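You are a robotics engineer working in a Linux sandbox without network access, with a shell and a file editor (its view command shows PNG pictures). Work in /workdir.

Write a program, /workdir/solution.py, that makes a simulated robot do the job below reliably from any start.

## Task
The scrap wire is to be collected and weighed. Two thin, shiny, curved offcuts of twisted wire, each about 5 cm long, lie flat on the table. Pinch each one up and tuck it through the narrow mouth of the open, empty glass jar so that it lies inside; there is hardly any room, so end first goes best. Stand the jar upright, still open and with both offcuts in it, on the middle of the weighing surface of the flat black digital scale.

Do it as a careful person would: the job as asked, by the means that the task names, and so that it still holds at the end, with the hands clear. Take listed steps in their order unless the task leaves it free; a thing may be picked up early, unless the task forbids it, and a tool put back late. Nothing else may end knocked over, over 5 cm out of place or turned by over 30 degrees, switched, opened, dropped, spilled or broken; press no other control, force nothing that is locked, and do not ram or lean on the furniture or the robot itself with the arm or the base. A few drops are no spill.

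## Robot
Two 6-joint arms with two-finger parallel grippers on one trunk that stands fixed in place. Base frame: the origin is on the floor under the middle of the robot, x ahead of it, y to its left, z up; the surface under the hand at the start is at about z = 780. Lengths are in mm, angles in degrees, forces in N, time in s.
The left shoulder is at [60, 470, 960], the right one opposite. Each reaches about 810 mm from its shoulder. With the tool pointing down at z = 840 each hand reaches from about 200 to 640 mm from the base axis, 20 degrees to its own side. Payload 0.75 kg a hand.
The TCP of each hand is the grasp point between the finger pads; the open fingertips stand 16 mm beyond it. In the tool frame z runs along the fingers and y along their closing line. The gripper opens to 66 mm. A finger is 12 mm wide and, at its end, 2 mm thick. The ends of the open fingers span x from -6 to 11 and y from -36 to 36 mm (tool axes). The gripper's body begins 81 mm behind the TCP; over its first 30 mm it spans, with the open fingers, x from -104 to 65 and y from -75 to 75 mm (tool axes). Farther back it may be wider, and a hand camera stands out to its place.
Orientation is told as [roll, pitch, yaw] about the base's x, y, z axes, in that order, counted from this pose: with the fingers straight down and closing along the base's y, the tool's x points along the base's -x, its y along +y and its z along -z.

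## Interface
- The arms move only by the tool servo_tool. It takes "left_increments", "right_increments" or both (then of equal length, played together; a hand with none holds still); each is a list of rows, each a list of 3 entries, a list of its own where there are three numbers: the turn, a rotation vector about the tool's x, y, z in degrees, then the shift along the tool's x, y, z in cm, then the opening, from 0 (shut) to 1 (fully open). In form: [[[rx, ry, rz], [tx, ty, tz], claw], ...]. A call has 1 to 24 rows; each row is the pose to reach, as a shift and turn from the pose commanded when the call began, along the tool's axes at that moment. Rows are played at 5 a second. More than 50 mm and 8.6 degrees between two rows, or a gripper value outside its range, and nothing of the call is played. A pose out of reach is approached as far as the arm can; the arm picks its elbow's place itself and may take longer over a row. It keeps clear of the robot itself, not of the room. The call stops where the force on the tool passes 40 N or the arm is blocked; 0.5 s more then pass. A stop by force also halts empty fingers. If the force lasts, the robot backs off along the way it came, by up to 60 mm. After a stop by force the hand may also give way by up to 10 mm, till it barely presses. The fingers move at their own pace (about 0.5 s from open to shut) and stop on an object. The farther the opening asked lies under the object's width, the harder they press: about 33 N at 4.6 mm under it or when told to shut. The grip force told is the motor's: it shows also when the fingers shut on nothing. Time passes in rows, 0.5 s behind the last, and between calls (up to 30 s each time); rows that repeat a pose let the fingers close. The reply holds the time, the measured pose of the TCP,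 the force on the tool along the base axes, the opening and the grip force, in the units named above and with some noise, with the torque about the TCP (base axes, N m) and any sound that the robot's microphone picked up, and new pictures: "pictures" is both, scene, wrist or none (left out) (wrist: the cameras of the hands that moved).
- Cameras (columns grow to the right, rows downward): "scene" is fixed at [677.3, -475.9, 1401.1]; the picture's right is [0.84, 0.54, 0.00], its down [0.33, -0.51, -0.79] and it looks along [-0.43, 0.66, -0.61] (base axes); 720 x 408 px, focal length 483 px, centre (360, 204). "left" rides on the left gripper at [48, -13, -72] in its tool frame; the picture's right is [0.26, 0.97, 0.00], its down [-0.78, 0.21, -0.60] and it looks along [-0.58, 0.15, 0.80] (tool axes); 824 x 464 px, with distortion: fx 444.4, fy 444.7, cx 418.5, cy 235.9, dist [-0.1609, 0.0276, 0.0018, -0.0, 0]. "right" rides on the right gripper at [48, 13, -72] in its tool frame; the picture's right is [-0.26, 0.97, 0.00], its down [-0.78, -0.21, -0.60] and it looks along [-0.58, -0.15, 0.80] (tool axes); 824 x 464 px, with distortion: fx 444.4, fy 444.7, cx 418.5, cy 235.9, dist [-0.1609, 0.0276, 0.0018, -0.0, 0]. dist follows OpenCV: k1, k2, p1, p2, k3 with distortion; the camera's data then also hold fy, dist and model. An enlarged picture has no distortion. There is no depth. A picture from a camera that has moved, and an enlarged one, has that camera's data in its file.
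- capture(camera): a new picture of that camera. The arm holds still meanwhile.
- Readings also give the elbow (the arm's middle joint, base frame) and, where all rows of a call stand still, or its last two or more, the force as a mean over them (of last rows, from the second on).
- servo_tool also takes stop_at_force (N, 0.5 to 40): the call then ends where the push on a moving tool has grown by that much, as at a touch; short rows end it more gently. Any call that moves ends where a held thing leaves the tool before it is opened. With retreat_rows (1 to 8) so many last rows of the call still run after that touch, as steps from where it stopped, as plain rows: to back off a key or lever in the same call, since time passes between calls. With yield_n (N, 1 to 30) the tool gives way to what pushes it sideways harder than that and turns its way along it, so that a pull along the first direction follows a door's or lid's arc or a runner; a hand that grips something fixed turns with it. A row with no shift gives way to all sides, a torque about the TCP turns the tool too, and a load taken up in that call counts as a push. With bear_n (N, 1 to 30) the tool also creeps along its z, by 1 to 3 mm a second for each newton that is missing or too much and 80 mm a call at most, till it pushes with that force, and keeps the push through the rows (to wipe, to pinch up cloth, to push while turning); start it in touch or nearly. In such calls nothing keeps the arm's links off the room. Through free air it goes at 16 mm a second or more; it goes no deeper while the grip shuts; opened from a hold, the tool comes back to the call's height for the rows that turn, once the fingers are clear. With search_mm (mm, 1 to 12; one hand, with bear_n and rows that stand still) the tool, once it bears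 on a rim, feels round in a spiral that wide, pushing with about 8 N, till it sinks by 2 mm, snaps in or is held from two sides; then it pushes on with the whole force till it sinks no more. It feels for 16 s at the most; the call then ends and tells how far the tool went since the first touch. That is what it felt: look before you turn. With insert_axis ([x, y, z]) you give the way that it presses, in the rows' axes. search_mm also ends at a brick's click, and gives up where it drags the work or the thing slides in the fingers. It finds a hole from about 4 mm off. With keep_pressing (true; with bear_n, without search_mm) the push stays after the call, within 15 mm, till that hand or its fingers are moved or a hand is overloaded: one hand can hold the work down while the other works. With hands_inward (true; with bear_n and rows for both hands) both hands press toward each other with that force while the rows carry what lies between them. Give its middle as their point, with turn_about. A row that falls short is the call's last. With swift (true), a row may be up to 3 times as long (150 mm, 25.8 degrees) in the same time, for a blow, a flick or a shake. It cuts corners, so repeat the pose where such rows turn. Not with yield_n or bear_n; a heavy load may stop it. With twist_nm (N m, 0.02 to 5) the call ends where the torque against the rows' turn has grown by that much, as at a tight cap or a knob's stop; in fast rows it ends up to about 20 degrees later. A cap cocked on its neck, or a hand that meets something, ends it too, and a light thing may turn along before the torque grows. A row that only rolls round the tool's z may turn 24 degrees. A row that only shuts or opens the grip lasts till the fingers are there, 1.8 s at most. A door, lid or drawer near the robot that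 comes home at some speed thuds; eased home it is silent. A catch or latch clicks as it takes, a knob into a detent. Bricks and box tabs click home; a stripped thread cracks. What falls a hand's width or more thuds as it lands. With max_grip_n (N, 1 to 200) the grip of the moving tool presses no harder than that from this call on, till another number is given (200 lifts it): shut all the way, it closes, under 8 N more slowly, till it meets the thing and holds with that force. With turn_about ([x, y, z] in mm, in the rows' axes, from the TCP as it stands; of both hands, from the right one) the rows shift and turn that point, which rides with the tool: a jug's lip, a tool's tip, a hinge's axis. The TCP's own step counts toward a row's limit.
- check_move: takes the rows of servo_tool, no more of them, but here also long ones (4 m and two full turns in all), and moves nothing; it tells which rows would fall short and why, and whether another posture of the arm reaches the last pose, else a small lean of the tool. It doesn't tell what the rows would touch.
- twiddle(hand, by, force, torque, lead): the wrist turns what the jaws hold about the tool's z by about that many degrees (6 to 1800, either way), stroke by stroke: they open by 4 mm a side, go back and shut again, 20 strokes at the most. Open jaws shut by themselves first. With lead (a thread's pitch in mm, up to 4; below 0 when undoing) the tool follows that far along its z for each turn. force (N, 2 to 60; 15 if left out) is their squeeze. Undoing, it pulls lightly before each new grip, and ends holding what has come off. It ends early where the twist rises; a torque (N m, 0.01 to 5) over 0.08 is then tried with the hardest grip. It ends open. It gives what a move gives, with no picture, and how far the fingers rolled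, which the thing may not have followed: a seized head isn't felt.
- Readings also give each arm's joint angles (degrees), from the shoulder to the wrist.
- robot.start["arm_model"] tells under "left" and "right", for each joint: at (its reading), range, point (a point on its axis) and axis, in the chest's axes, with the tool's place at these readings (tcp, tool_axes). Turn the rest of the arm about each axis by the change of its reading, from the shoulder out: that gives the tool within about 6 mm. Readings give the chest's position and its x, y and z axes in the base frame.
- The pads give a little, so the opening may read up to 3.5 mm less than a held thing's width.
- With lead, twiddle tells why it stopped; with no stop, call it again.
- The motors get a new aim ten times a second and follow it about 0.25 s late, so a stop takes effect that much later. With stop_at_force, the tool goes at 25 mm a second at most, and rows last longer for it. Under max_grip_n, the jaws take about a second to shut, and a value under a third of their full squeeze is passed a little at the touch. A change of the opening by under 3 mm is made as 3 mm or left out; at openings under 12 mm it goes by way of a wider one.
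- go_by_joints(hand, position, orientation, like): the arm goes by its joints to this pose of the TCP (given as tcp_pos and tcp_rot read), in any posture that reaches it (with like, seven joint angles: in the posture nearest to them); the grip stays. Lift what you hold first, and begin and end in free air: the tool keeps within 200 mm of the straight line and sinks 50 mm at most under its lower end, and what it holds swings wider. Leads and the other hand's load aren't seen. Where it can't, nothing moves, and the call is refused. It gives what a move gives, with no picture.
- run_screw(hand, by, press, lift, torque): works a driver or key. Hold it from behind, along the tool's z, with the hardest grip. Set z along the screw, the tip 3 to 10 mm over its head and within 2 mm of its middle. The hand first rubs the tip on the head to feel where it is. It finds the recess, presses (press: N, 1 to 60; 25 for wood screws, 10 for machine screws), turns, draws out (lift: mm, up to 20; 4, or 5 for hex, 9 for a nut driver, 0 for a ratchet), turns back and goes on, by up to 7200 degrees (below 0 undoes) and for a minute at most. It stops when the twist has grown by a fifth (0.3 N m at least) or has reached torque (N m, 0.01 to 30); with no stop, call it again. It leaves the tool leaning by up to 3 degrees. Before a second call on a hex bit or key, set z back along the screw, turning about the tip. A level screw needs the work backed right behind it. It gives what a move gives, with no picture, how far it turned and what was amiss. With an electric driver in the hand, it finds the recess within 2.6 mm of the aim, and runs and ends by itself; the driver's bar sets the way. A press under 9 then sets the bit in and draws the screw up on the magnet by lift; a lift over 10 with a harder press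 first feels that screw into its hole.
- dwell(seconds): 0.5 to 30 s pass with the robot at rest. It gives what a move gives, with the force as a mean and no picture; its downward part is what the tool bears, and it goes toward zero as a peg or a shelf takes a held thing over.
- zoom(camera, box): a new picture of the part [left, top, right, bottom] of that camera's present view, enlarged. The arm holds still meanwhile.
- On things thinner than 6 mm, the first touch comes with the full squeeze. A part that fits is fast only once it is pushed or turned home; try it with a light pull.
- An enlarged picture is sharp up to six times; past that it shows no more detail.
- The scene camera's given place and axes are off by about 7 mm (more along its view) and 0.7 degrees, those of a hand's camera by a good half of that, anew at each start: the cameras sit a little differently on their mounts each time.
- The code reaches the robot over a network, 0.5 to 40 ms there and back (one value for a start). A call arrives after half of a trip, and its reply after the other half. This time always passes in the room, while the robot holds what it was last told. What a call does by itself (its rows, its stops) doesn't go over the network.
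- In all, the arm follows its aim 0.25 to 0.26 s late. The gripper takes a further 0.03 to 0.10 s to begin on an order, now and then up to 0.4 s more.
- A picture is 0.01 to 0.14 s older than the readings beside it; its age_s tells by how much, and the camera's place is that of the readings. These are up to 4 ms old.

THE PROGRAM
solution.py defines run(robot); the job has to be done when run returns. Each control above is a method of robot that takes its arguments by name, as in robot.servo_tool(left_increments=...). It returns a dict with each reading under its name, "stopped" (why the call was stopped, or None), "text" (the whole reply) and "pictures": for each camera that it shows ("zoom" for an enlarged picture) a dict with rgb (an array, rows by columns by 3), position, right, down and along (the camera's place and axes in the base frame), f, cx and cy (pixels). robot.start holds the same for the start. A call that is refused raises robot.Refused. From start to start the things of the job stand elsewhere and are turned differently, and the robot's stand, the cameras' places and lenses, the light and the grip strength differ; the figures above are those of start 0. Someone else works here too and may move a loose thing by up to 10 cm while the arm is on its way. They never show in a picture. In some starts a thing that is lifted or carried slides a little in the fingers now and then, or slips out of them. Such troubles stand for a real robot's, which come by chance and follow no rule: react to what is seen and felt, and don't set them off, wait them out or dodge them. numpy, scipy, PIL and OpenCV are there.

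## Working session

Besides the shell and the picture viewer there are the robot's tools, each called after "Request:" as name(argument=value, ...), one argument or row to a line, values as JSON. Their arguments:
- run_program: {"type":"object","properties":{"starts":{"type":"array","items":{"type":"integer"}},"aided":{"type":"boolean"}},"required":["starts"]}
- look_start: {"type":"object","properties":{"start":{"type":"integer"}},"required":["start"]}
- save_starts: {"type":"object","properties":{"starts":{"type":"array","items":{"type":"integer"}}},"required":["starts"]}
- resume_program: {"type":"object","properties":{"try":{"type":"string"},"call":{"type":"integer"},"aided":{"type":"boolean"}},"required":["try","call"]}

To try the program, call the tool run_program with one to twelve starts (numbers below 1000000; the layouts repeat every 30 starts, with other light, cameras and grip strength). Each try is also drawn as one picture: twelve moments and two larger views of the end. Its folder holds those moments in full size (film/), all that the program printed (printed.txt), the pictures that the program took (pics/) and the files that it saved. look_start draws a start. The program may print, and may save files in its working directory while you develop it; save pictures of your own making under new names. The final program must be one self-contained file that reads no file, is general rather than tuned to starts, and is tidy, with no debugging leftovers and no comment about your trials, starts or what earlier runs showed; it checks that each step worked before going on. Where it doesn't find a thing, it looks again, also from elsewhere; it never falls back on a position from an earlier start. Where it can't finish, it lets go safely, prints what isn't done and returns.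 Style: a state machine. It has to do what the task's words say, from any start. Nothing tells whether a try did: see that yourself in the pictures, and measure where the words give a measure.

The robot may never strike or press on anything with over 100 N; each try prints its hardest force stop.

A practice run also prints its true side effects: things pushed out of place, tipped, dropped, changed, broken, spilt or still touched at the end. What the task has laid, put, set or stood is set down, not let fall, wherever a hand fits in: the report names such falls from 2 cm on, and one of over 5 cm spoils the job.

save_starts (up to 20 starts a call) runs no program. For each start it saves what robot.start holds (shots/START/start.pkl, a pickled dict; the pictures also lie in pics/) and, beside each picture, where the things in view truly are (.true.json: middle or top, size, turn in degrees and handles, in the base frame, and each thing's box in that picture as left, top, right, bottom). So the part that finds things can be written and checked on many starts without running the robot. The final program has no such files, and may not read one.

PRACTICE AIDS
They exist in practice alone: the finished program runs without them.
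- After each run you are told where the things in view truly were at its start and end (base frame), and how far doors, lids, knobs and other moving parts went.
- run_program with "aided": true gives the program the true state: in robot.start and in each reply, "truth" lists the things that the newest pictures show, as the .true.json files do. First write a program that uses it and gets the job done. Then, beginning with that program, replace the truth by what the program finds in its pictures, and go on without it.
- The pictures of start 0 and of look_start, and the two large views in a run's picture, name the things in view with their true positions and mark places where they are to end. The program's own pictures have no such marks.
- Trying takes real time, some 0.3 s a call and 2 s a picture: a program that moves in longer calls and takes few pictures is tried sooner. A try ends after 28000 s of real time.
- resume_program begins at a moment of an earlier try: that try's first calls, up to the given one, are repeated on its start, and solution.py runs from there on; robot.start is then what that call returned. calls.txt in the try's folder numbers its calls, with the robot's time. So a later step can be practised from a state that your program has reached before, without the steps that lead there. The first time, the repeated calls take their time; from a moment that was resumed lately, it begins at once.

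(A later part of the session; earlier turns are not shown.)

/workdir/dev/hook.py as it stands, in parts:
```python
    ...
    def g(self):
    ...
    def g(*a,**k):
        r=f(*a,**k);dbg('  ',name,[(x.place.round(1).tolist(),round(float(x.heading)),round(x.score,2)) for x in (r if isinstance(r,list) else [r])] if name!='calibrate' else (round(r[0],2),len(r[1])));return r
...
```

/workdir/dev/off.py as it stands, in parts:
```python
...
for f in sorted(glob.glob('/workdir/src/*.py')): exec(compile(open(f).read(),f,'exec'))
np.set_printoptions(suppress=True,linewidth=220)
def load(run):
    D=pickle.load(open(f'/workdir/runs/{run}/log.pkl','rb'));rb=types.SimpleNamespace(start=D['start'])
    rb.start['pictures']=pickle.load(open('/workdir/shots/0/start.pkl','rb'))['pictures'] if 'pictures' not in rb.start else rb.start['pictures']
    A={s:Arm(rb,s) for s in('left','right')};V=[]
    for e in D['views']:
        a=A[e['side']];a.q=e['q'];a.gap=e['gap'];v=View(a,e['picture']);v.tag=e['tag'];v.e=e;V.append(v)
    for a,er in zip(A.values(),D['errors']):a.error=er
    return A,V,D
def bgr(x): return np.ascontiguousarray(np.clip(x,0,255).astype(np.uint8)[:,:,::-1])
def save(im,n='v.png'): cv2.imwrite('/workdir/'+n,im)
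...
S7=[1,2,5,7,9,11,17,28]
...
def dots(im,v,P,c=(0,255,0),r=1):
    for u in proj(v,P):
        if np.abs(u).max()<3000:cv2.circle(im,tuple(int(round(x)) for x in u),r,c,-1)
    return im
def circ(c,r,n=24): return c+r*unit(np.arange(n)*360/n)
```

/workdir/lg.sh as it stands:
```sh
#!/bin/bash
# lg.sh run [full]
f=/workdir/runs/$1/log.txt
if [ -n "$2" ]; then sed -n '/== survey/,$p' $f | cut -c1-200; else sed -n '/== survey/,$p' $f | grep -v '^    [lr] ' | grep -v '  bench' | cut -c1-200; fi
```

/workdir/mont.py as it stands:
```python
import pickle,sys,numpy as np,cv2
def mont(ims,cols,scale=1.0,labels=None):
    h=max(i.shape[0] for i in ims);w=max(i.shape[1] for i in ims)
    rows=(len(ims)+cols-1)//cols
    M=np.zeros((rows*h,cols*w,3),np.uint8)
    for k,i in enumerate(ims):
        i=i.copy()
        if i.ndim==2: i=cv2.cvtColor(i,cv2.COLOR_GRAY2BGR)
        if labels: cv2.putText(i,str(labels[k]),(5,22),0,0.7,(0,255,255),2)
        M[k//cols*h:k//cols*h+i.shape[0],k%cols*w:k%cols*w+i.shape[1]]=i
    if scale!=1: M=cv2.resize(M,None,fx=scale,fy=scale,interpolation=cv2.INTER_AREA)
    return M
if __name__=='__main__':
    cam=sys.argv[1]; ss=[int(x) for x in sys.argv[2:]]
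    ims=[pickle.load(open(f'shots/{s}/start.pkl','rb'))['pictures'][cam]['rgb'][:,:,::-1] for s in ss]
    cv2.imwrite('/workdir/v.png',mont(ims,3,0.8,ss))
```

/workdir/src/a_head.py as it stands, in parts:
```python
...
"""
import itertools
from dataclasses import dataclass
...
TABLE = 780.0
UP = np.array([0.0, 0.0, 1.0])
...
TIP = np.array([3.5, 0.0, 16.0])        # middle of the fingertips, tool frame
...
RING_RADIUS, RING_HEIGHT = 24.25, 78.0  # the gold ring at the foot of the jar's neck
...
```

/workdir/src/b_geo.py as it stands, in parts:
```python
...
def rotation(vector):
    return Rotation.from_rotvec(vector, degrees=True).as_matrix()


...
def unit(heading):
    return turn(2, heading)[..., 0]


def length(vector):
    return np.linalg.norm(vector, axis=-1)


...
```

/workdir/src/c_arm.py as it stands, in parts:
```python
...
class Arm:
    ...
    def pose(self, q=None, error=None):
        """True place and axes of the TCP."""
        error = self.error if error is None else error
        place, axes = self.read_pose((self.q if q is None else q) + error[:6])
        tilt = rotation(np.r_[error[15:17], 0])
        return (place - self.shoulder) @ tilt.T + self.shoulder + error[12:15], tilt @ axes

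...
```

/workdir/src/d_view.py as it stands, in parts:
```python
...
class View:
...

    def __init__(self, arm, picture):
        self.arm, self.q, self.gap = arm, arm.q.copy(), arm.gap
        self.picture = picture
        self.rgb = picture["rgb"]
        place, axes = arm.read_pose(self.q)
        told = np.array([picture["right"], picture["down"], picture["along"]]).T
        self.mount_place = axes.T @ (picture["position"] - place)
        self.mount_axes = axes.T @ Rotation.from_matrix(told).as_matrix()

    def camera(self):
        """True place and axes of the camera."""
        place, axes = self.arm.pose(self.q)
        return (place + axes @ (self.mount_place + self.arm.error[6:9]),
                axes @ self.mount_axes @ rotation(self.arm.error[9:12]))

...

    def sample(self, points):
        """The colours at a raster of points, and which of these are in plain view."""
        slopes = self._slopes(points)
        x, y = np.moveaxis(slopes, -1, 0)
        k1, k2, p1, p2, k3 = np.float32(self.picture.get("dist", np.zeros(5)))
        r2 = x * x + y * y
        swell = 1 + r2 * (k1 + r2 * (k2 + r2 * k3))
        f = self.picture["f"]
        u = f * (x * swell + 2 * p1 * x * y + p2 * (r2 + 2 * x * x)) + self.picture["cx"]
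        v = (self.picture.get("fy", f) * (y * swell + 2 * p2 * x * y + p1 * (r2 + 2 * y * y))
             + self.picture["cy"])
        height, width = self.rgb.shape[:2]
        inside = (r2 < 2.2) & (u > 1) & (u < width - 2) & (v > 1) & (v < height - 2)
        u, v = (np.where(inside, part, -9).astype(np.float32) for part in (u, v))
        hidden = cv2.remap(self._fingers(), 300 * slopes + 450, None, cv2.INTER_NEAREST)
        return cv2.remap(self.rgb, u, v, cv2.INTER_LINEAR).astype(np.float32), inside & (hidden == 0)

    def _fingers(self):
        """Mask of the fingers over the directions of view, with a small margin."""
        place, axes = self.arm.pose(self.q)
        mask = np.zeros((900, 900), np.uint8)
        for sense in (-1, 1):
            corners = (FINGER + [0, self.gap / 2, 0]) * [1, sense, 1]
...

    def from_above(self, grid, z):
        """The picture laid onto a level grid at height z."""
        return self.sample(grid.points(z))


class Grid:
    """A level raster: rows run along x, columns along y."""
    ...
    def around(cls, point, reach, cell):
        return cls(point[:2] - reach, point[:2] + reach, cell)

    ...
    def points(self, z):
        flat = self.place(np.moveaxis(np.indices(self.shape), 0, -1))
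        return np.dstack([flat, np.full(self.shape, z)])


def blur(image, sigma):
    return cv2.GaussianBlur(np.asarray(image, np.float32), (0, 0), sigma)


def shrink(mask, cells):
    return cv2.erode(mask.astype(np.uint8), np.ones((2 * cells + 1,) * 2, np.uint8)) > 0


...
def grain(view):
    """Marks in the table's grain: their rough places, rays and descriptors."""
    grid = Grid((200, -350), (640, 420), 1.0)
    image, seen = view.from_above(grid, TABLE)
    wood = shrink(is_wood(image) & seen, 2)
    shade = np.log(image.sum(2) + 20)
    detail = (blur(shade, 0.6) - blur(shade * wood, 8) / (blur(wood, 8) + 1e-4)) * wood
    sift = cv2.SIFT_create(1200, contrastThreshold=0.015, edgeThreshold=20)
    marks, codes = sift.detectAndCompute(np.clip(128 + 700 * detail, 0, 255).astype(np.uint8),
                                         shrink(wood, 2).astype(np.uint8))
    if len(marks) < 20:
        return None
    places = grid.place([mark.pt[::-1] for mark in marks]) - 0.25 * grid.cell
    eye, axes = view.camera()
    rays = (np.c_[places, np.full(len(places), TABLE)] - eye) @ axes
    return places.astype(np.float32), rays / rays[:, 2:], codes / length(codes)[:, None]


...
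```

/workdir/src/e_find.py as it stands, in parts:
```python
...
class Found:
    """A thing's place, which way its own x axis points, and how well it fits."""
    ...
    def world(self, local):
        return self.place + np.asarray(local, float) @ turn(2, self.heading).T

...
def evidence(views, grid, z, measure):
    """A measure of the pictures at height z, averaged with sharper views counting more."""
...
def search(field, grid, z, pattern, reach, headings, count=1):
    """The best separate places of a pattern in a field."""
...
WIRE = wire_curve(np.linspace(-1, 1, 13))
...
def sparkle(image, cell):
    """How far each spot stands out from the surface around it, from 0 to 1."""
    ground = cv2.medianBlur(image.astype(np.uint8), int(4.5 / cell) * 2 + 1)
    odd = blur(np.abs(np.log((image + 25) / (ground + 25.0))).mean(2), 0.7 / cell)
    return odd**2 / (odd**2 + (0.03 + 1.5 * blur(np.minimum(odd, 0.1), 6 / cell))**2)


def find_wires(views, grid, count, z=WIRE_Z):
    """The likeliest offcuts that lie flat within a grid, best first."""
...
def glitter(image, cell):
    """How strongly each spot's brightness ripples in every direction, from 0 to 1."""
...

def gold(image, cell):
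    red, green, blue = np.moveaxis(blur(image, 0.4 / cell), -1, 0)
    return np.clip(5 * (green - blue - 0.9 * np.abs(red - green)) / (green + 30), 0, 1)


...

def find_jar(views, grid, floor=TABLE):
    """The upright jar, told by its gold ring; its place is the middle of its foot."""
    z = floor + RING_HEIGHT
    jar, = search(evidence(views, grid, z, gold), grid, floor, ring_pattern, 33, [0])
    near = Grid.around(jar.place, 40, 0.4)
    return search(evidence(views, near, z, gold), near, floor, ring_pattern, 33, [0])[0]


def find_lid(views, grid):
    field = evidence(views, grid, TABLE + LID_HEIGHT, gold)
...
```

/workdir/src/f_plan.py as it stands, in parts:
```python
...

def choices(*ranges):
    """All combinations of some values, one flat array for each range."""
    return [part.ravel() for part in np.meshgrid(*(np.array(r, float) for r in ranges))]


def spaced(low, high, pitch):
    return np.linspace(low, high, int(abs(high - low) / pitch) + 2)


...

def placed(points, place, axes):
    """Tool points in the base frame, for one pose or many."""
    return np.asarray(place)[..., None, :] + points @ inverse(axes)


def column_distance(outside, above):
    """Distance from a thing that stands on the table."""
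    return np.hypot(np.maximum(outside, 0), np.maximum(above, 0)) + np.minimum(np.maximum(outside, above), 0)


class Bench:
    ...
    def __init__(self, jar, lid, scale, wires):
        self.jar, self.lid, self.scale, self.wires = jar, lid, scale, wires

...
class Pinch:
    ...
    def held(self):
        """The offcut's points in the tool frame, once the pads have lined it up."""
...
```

```bash
cd /workdir && ./lg.sh 010_start2 1 | sed -n '/== aim inside 1/,/== count/p'; ./lg.sh 010_start3 | sed -n '/== aim inside 1/,/== count/p'; grep -h wires_in runs/010_*/log.txt | sed 's/(\[[^]]*\], [0-9]*,//g' | tr '\n' ' '
```

```text
== aim inside 1
    l 30 tcp [505.6  89.1 924.2] q [ 39.8  25.7  88.7   7.3  24.3 -55.5] lead [-0.  -0.2  0.  -0.1 -0.5  0.1] gap 1.9
  look 22 left aim
   find_jar [([520.9, 33.1, 780.0], 0, 0.3)]
== tuck inside 1
    l 5 tcp [523.2  38.7 927.9] q [ 42.9  33.9  74.1   2.4  30.1 -48.2] lead [ 0.1 -0.2 -0.7  0.3 -0.1 -0.2] gap 1.9
    l 6 tcp [520.3  39.9 891.1] q [ 43.   36.1  77.6   3.   24.5 -48.6] lead [ 0.   0.1 -0.6  0.2 -0.1 -0.4] gap 1.9
  look 23 left tuck
   find_jar [([521.3, 31.7, 780.0], 0, 0.26)]
    l 4 tcp [521.3  39.2 915.9] q [ 43.   34.8  74.5   2.9  29.9 -48.4] lead [ 0.1 -2.8 -0.8  0.1 -0.1 -0.3] gap 1.9
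== aim inside 1
    l 7 tcp [505.2  87.7 921.2] q [ 39.8  26.2  88.5   7.8  24.5 -55.5] lead [-0.  -2.8  0.2 -0.1 -0.7  0.2] gap 1.9
  look 24 left aim
   find_jar [([521.3, 33.5, 780.0], 0, 0.3)]
== tuck inside 1
    l 5 tcp [524.5  41.  924.2] q [ 42.5  34.2  74.    3.5  30.4 -49.5] lead [ 0.4 -0.4 -0.3 -0.5 -0.6  0.7] gap 1.9
    l 2 tcp [521.9  38.7 922.3] q [ 43.   34.2  74.5   2.9  29.8 -48.7] lead [ 0.2 -2.8  0.1 -0.1 -0.4  0.2] gap 1.9
    l 5 tcp [521.6  37.8 890.8] q [ 43.1  36.5  77.    2.5  24.5 -48.2] lead [-0.  -0.3  0.   0.7 -0.3 -0.8] gap 1.9
  look 25 left tuck
   find_jar [([521.3, 32.5, 780.0], 0, 0.23)]
    l 4 tcp [520.7  38.1 921.1] q [ 43.1  34.3  74.5   2.5  29.9 -48.2] lead [-0.2 -2.9 -0.5  0.4 -0.4 -0.7] gap 1.9
== aim inside 1
    l 7 tcp [503.5  87.  924.8] q [ 39.9  25.6  88.9   8.2  24.1 -55.8] lead [-0.1 -2.8  0.  -0.7 -0.5  0.5] gap 1.9
  look 26 left aim
   find_jar [([521.7, 33.3, 780.0], 0, 0.35)]
== tuck inside 1
    l 5 tcp [520.9  37.3 925.5] q [ 43.3  33.8  74.8   1.9  29.3 -47.7] lead [-0.2 -0.2 -0.9  0.8  0.2 -0.7] gap 1.9
    l 2 tcp [522.2  38.1 925.8] q [ 43.1  33.9  74.7   2.3  29.3 -48.1] lead [-0.3 -0.1 -1.   0.3  0.5 -0.4] gap 1.9
    l 6 tcp [522.7  40.2 889.5] q [ 42.9  36.5  77.2   2.4  24.4 -48.3] lead [-0.1 -0.2 -0.3  0.4 -0.  -0.4] gap 1.9
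  look 27 left tuck
   find_jar [([521.1, 31.7, 780.0], 0, 0.3)]
    l 4 tcp [522.9  41.  889.2] q [ 42.9  36.5  77.2   1.7  24.6 -48. ] lead [-0.1 -0.2 -0.3  1.1 -0.2 -0.7] gap 11.8
  look 28 left tuck
    l 4 tcp [524.   39.9 925.3] q [ 42.9  34.1  74.3   2.2  29.9 -48.3] lead [-0.  -2.9 -0.6  0.4 -0.1 -0.2] gap 11.8
== count inside 1
== aim inside 1
  look 22 right aim
   find_jar [([399.8, 46.0, 780.0], 0, 0.25)]
  look 23 right aim
   find_jar [([400.8, 46.0, 780.0], 0, 0.47)]
== aim inside 1
  look 24 right aim
   find_jar [([399.8, 45.6, 780.0], 0, 0.29)]
  look 25 right aim
   find_jar [([400.8, 45.6, 780.0], 0, 0.47)]
== aim inside 1
  look 26 right aim
   find_jar [([400.2, 46.0, 780.0], 0, 0.28)]
  look 27 right aim
   find_jar [([400.8, 46.0, 780.0], 0, 0.46)]
== aim inside 1
  look 28 right aim
   find_jar [([400.2, 46.0, 780.0], 0, 0.3)]
  look 29 right aim
   find_jar [([400.4, 46.0, 780.0], 0, 0.44)]
== aim inside 1
  look 30 right aim
   find_jar [([400.0, 46.0, 780.0], 0, 0.31)]
== tuck inside 1
  look 31 right tuck
   find_jar [([402.4, 43.6, 780.0], 0, 0.38)]
  look 32 right tuck
== count inside 1
   wires_in_jar [ 0.81),  0.24)]    wires_in_jar [ 0.79),  0.62)]    wires_in_jar [ 0.8),  0.69)]    wires_in_jar [ 0.89),  0.26)]    wires_in_jar [ 0.68),  0.83)]    wires_in_jar [ 0.67),  0.73)]    wires_in_jar [ 0.81),  0.21)]    wires_in_jar [ 0.81),  0.7)]    wires_in_jar [ 0.7),  0.62)]    wires_in_jar [ 0.88),  0.09)]    wires_in_jar [ 0.87),  0.18)]    wires_in_jar [ 0.8),  0.74)]    wires_in_jar [ 0.74),  0.7)] 
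```

```bash
cd /workdir && cat > dev/sv.py <<'EOF'
# sv.py run:idx,idx ...   shows views with overlays
exec(open('/workdir/dev/off.py').read())
ims=[];L=[]
for a in sys.argv[1:]:
    r,ii=a.split(':');A,V,D=load(r)
    for i in map(int,ii.split(',')):
        v=V[i];im=bgr(v.rgb);B=v.e.get('B')
        if B:
            jar=B['jar']['place'];dots(im,v,circ(jar+78*UP,24.25),(255,0,0))
            if v.e.get('held') is not None and v.gap<8:dots(im,v,placed(v.e['held'],*v.arm.pose(v.q)))
            elif v.tag=='approach_wire':
                for w in B['wires']:dots(im,v,Found(**w).world(WIRE))
        ims.append(im);L.append(f'{r} {i} {v.tag} {v.gap}')
save(mont(ims,3,0.75,L))
EOF
python dev/sv.py 010_start5:14,15,22,23,24 010_start2:22,23 010_start3:22,23; ./lg.sh 010_start5 1 | grep -B4 -A2 BLOCKED;  ./lg.sh 010_start5 1 | grep -A6 -m1 'aim inside 1'
```

```text
== pinch inside 1
    r 2 tcp [399.7 -81.6 804.4] q [50.2 31.8 99.8 -4.1 26.5 -0.2] lead [-0.1 -0.  -0.2  0.3 -0.1 -0.3] gap 17.9
    r 2 tcp [402.1 -79.  807.4] q [50.2 32.  98.7 -4.2 27.4 -0.1] lead [-0.1 -0.2 -0.7  0.5 -0.3 -0.5] gap 17.9
    r 5 tcp [401.3 -80.7 798.4] q [50.1 32.7 99.8 -4.  25.1 -0.2] lead [-0.   1.4 -0.   0.3 -1.2 -0.5] gap 17.9
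  BLOCKED stopped in row 1 (right hand): the force on the tool passed its limit at 40 N (the readings are from after the stop); the commanded pose is now the measured one
    r 5 tcp [401.9 -78.7 798.3] q [50.2 32.9 99.6 -4.1 24.7  0. ] lead [-0.  -1.1 -0.3  0.2  0.  -0.1] gap 11.7
== recover inside 1
== aim inside 1
    r 28 tcp [443.   49.2 924. ] q [ 55.3  35.8  75.1  -6.7  26.4 153.5] lead [-0.  -0.4 -0.8  0.2 -0.2 -0.1] gap 1.6
  look 23 right aim
   find_jar [([533.8, 111.1, 780.0], 0, 0.01)]
    r 7 tcp [ 460.4   69.2 1029.5] q [ 51.7  44.7  36.    8.   63.4 151.4] lead [-0.2  0.3 -2.4  0.2  1.1 -0.1] gap 1.6
  look 24 right aim
   find_jar [([348.2, 211.5, 780.0], 0, 0.04)]
```

View /workdir/v.png

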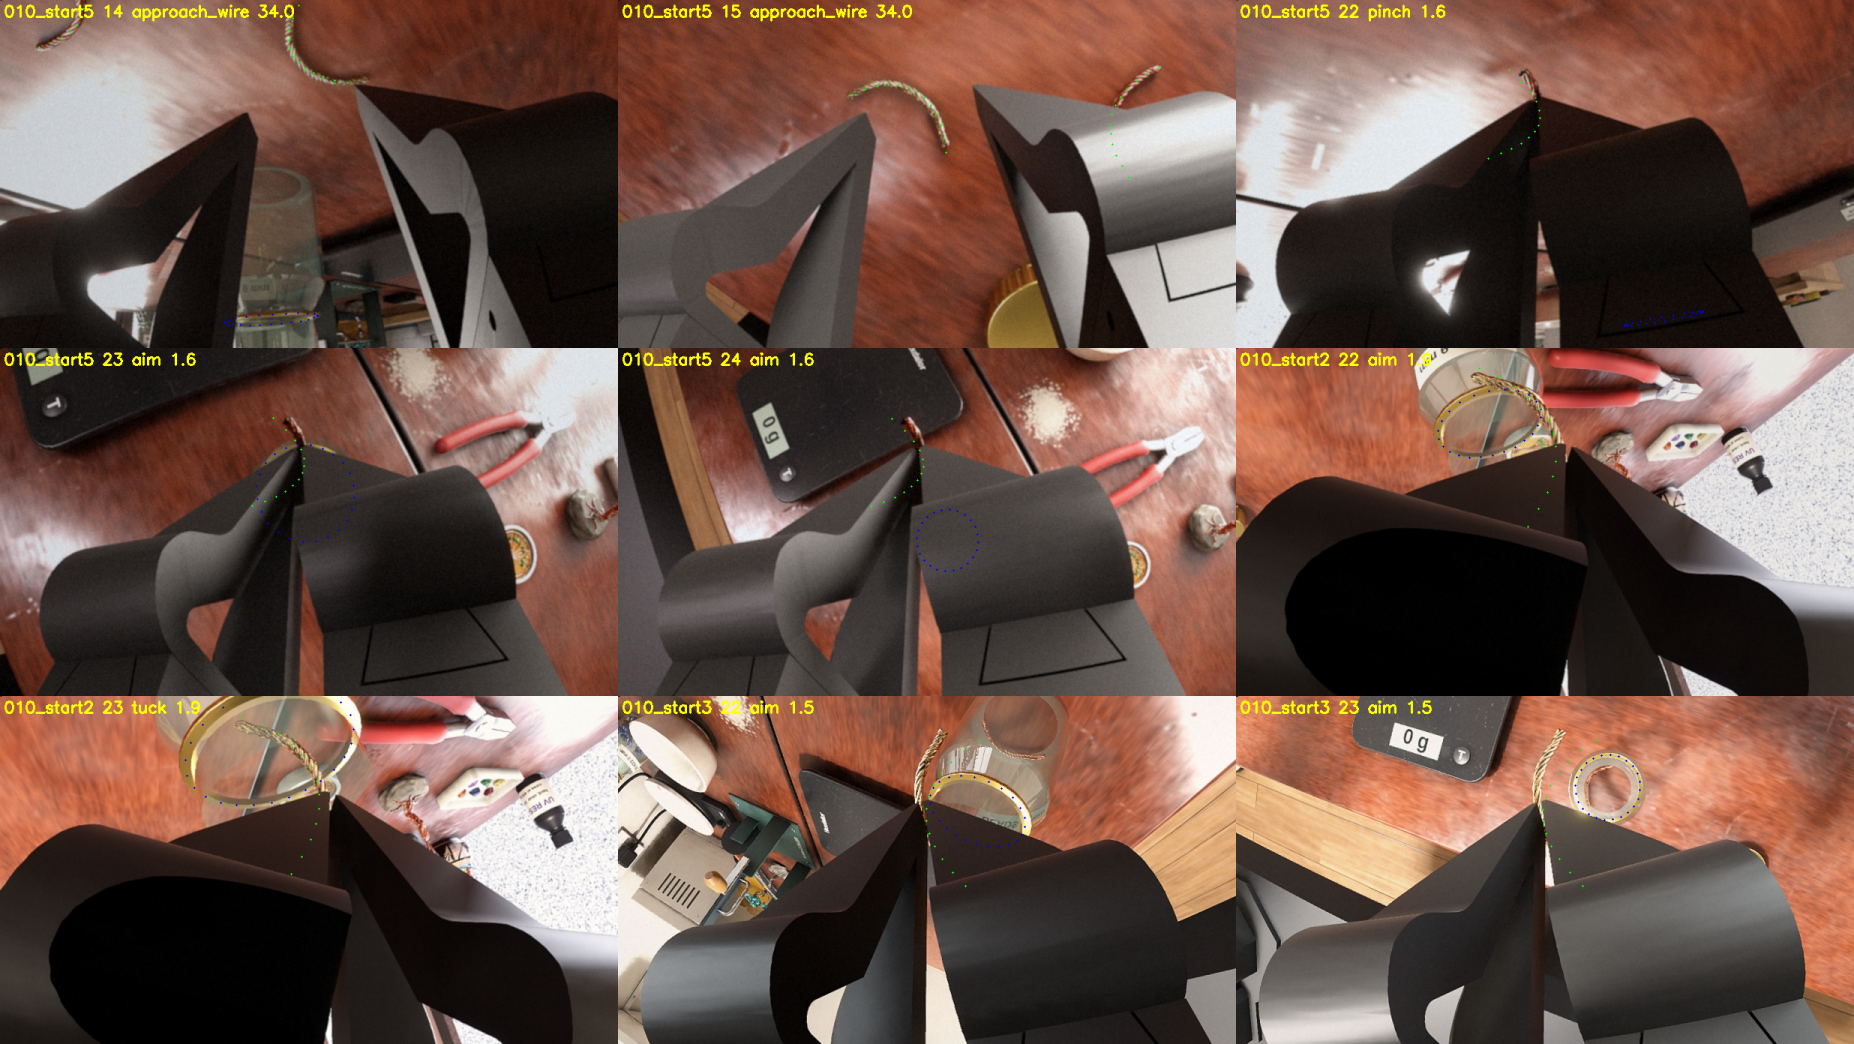

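```bash
cd /workdir && cat > dev/held.py <<'EOF'
exec(open('/workdir/dev/off.py').read())
ims=[];L=[]
for r in sorted(sum([glob.glob('/workdir/runs/'+a) for a in sys.argv[1:]],[])):
    r=r.split('/')[-1];A,V,D=load(r);prev=''
    for i,v in enumerate(V):
        if v.gap<8 and v.e.get('held') is not None and (v.tag=='pinch' or (v.tag=='tuck')):
            im=bgr(v.rgb);dots(im,v,placed(v.e['held'],*v.arm.pose(v.q)))
            ims.append(im[:260,270:550]);L.append(f'{r[-2:]} {i} {v.tag[0]} {v.gap}')
save(mont(ims,8,0.85,L))
EOF
python dev/held.py '009*' '010*'; python - <<'EOF'
import pickle,numpy as np
P=pickle.load(open('/workdir/shots/0/start.pkl','rb'))['pictures']['scene']
def bp(u,v,z):
    r=np.array(P['along'])+np.array(P['right'])*(u-P['cx'])/P['f']+np.array(P['down'])*(v-P['cy'])/P['f'];o=np.array(P['position']);return (o+r*(z-o[2])/r[2]).round()
for z in (820,833,850):print(z,bp(421,104,z),bp(72,406,z),bp(0,228,z),bp(330,85,z))
EOF
```

```text
820 [167. 614. 820.] [ 189. -399.  820.] [-251. -268.  820.] [-111.  581.  820.]
833 [178. 590. 833.] [ 200. -401.  833.] [-230. -273.  833.] [-93. 557. 833.]
850 [193. 558. 850.] [ 214. -403.  850.] [-203. -279.  850.] [-70. 526. 850.]
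```

View /workdir/v.png

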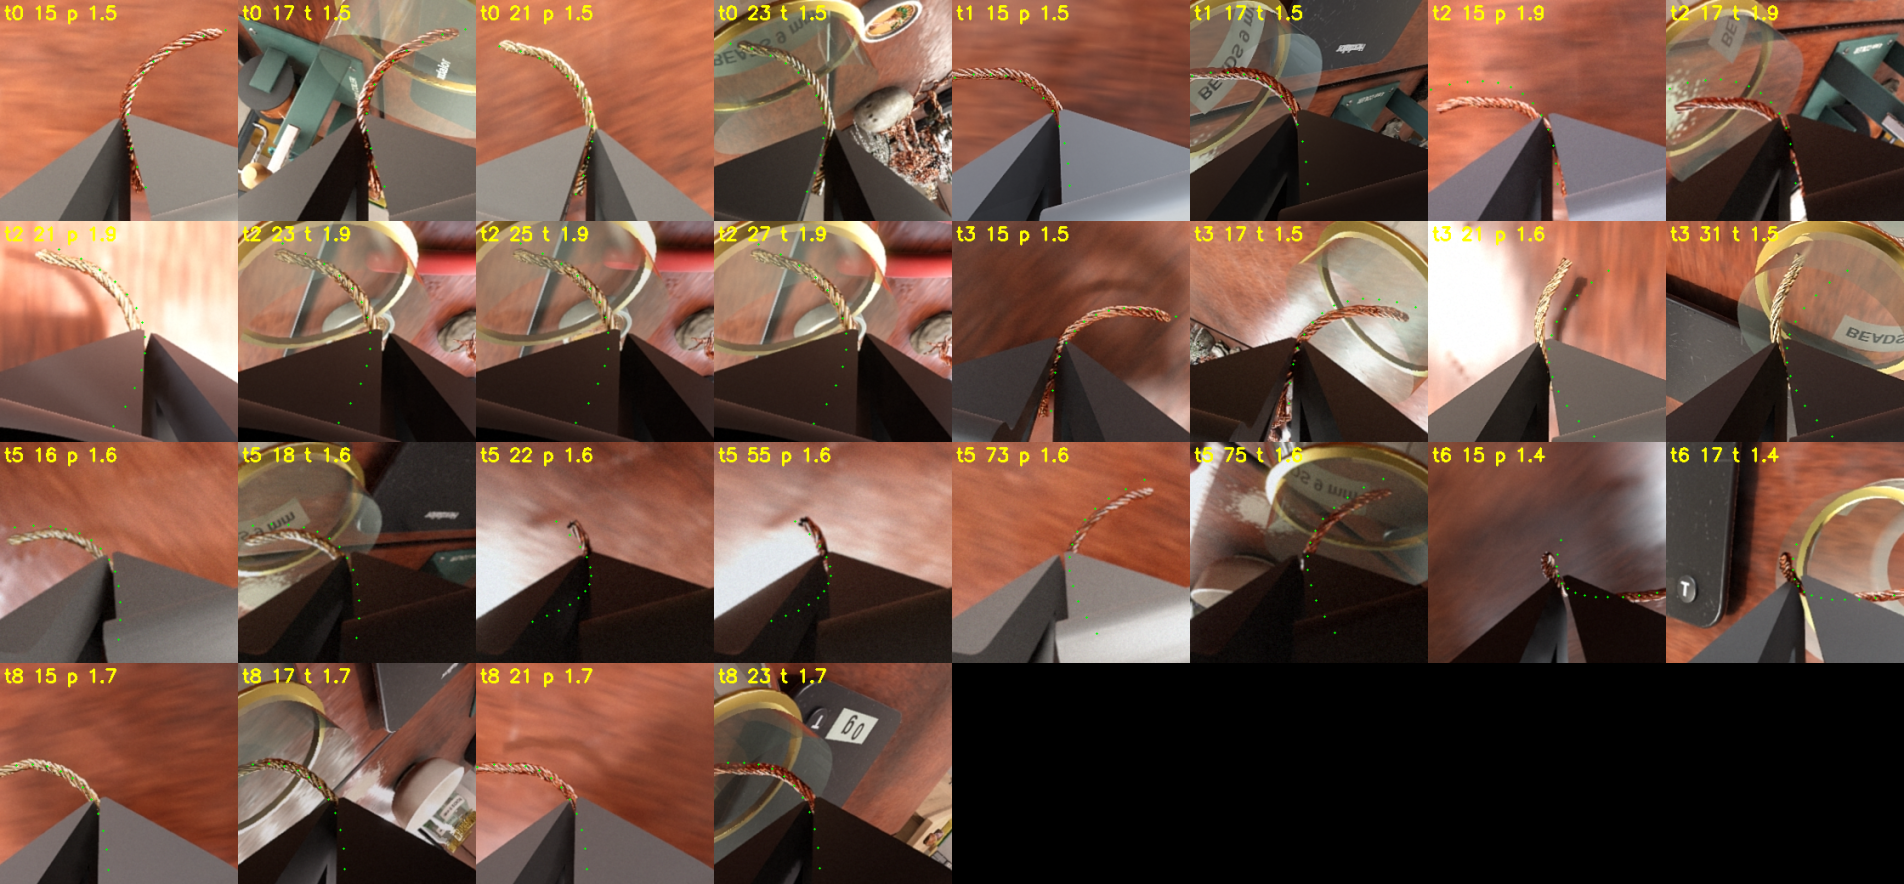

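```bash
cd /workdir && grep -h 'gap -\?0\.' runs/*/log.txt | awk '{print $NF}' | sort | uniq -c | head; cat > dev/t4.py <<'EOF'
exec(open('/workdir/dev/off.py').read())
def sparkle(image, cell):
    ground = cv2.medianBlur(image.astype(np.uint8), int(4.5 / cell) * 2 + 1)
    odd = blur(np.abs(np.log((image + 25) / (ground + 25.0))).mean(2), 0.7 / cell)
    f=odd**2 / (odd**2 + (0.03 + 1.5 * blur(np.minimum(odd, 0.1), 6 / cell))**2)
    if MODE==0:return f
    red=blur(image[...,0],0.7/cell)
    black=red<0.45*blur(image[...,0],10/cell)
    return f*shrink(~black,int(2.5/cell))
for r in ['007_start%d'%s for s in S7]+['010_start%d'%s for s in(2,3,5,6,8,9)]:
    A,V,D=load(r);V=V[:14];o=[]
    for MODE in (0,1):
        o.append([round(w.score,2) for w in find_wires(V,Grid((220,-380),(660,320),0.8),4)])
    print(r,*o)
EOF
python dev/t4.py
```

```text
      4 0.0
007_start1 [0.68, 0.58, 0.4, 0.38] [0.68, 0.57, 0.35, 0.32]
007_start2 [0.62, 0.51, 0.36, 0.36] [0.62, 0.51, 0.33, 0.26]
007_start5 [0.62, 0.59, 0.41, 0.4] [0.62, 0.59, 0.32, 0.27]
007_start7 [0.67, 0.64, 0.39, 0.38] [0.67, 0.64, 0.33, 0.33]
007_start9 [0.62, 0.58, 0.41, 0.4] [0.62, 0.58, 0.28, 0.25]
007_start11 [0.57, 0.55, 0.39, 0.38] [0.57, 0.55, 0.29, 0.25]
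007_start17 [0.74, 0.58, 0.41, 0.4] [0.74, 0.58, 0.32, 0.27]
007_start28 [0.65, 0.55, 0.4, 0.34] [0.65, 0.55, 0.28, 0.24]
010_start2 [0.62, 0.52, 0.37, 0.36] [0.62, 0.52, 0.33, 0.26]
010_start3 [0.62, 0.58, 0.38, 0.38] [0.62, 0.58, 0.34, 0.32]
010_start5 [0.64, 0.59, 0.41, 0.4] [0.64, 0.59, 0.32, 0.28]
010_start6 [0.65, 0.62, 0.41, 0.4] [0.65, 0.62, 0.32, 0.31]
010_start8 [0.61, 0.52, 0.38, 0.37] [0.61, 0.52, 0.33, 0.22]
010_start9 [0.63, 0.59, 0.4, 0.39] [0.63, 0.59, 0.28, 0.27]
```

```bash
cd /workdir && python - <<'EOF'
s=open('src/d_view.py').read()
s=s.replace('''    def sample(self, points):
        """The colours at a raster of points, and which of these are in plain view."""
''','''    def pixels(self, points):
        """The pixels of a raster of points, and which of these are in plain view."""
''')
s=s.replace('''        u, v = (np.where(inside, part, -9).astype(np.float32) for part in (u, v))
        hidden = cv2.remap(self._fingers(), 300 * slopes + 450, None, cv2.INTER_NEAREST)
        return cv2.remap(self.rgb, u, v, cv2.INTER_LINEAR).astype(np.float32), inside & (hidden == 0)
''','''        hidden = cv2.remap(self._fingers(), 300 * slopes + 450, None, cv2.INTER_NEAREST)
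        return np.where(inside[..., None], np.dstack([u, v]), -9).astype(np.float32), inside & (hidden == 0)

    def sample(self, points):
        """The colours at a raster of points, and which of these are in plain view."""
        pixels, seen = self.pixels(points)
        return cv2.remap(self.rgb, pixels, None, cv2.INTER_LINEAR).astype(np.float32), seen
''')
s=s.replace('''    def __init__(self, arm, picture):
        self.arm, self.q, self.gap = arm, arm.q.copy(), arm.gap
''','''    def __init__(self, arm, picture):
        self.arm, self.q, self.gap = arm, arm.q.copy(), arm.gap
''')
s=s.replace('''    def camera(self):''','''    def foreseen(self, q, gap):
        """The same camera in another posture, to tell what it would have in view."""
        view = copy.copy(self)
        view.q, view.gap = q, gap
        return view

    def camera(self):''')
s=s.replace('''
    def from_above(self, grid, z):
        """The picture laid onto a level grid at height z."""
        return self.sample(grid.points(z))
''','')
s=s.replace("view.from_above(grid, TABLE)","view.sample(grid.points(TABLE))")
open('src/d_view.py','w').write(s)
s=open('dev/off.py').read()
s=s.replace("np.set_printoptions(","View.from_above=lambda self,g,z:self.sample(g.points(z))\nnp.set_printoptions(",1)
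open('dev/off.py','w').write(s)
s=open('src/a_head.py').read()
s=s.replace("import itertools","import copy\nimport itertools")
open('src/a_head.py','w').write(s)

s=open('src/f_plan.py').read()
a=s.index('def choices');b=s.index('def spaced');ch=s[a:b];s=s[:a]+s[b:]
a=s.index('def placed');b=s.index('def column_distance');pl=s[a:b];s=s[:a]+s[b:]
open('src/f_plan.py','w').write(s)
open('src/b_geo.py','a').write('\n\n'+pl+ch.rstrip('\n')+'\n')

s=open('src/e_find.py').read()
s=s.replace('''    return odd**2 / (odd**2 + (0.03 + 1.5 * blur(np.minimum(odd, 0.1), 6 / cell))**2)
''','''    stands_out = odd**2 / (odd**2 + (0.03 + 1.5 * blur(np.minimum(odd, 0.1), 6 / cell))**2)
    crack = blur(image[..., 0], 0.7 / cell) < 0.45 * blur(image[..., 0], 10 / cell)
    return stands_out * shrink(~crack, int(2.5 / cell))
''')
s=s.replace('''def gold(image''','''def find_held(view, held):
    """Where a pinched offcut's points lie in the tool frame, given where they are expected."""
    nearest = length(held - TIP).argmin()
    ahead = held[min(nearest + 1, len(held) - 1)] - held[max(nearest - 1, 0)]
    normal = np.cross(held[0] - held[6], held[-1] - held[6])
    ahead, normal, across = ahead / length(ahead), normal / length(normal), np.array([0.0, 1.0, 0.0])
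    skew, droop, twist, slip, aside = (part[:, None] for part in choices(
        range(-30, 31, 5), range(-72, 73, 8), range(-40, 41, 20), range(-6, 7, 3), (-1.2, 0, 1.2)))
    spin = rotation(droop * across) @ rotation(twist * ahead) @ rotation(skew * normal)
    guesses = placed(held - held[nearest] + (slip * ahead)[:, None], held[nearest] + aside * across, spin)
    pixels, seen = view.pixels(placed(guesses, *view.arm.pose(view.q)))
    middles = (pixels[:, 1:] + pixels[:, :-1]) / 2
    field = blur(glitter(view.rgb.astype(np.float32), 0.25), 5)
    shown = length(np.diff(pixels, axis=1)) / 4 * (seen[:, 1:] & seen[:, :-1])
    fit = (shown * (cv2.remap(field, middles, None, cv2.INTER_LINEAR) - 0.45)).sum(1)
    doubt = np.log1p((skew / 15)**2 + (droop / 12)**2 + (twist / 15)**2 + (slip / 3)**2)[:, 0]
    return guesses[np.argmax(fit - 1.2 * doubt)]


def gold(image''')
s=s.replace('''    near = Grid.around(jar.place, 40, 0.4)
    return search(evidence(views, near, z, gold), near, floor, ring_pattern, 33, [0])[0]
''','''    near = Grid.around(jar.place, 40, 0.4)
    jar, = search(evidence(views, near, z, gold), near, floor, ring_pattern, 33, [0])
    jar.score /= max(ring_in_view(views, jar.place)[0], 0.6)
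    return jar
''')
s=s.replace('''def find_jar(''','''def ring_in_view(views, feet):
    """The share of a jar's ring that the views would show, for each place of its foot."""
    ring = RING_HEIGHT * UP + RING_RADIUS * unit(np.arange(0, 360, 10))
    return np.any([view.pixels(np.reshape(feet, (-1, 1, 3)) + ring)[1] for view in views], 0).mean(1)


def find_jar(''')
open('src/e_find.py','w').write(s)
EOF
cat > dev/held.py <<'EOF'
exec(open('/workdir/dev/off.py').read())
import time
ims=[];L=[]
for r in sorted(sum([glob.glob('/workdir/runs/'+a) for a in sys.argv[1:]],[])):
    r=r.split('/')[-1];A,V,D=load(r);prev=''
    for i,v in enumerate(V):
        if 0.7<v.gap<8 and v.e.get('held') is not None and (v.tag=='pinch' or (v.tag=='tuck')):
            h=v.e['held'];t=time.time();f=find_held(v,h);t=time.time()-t
            im=bgr(v.rgb);dots(im,v,placed(h,*v.arm.pose(v.q)));dots(im,v,placed(f,*v.arm.pose(v.q)),(255,255,0),2)
            ims.append(im[:260,270:550]);L.append(f'{r[-2:]} {i} {v.tag[0]} {v.gap} d{length(f-h).max():.0f}')
print(t)
save(mont(ims,8,0.85,L))
EOF
python dev/held.py '009*' '010*'
```

```text
0.06192922592163086
```

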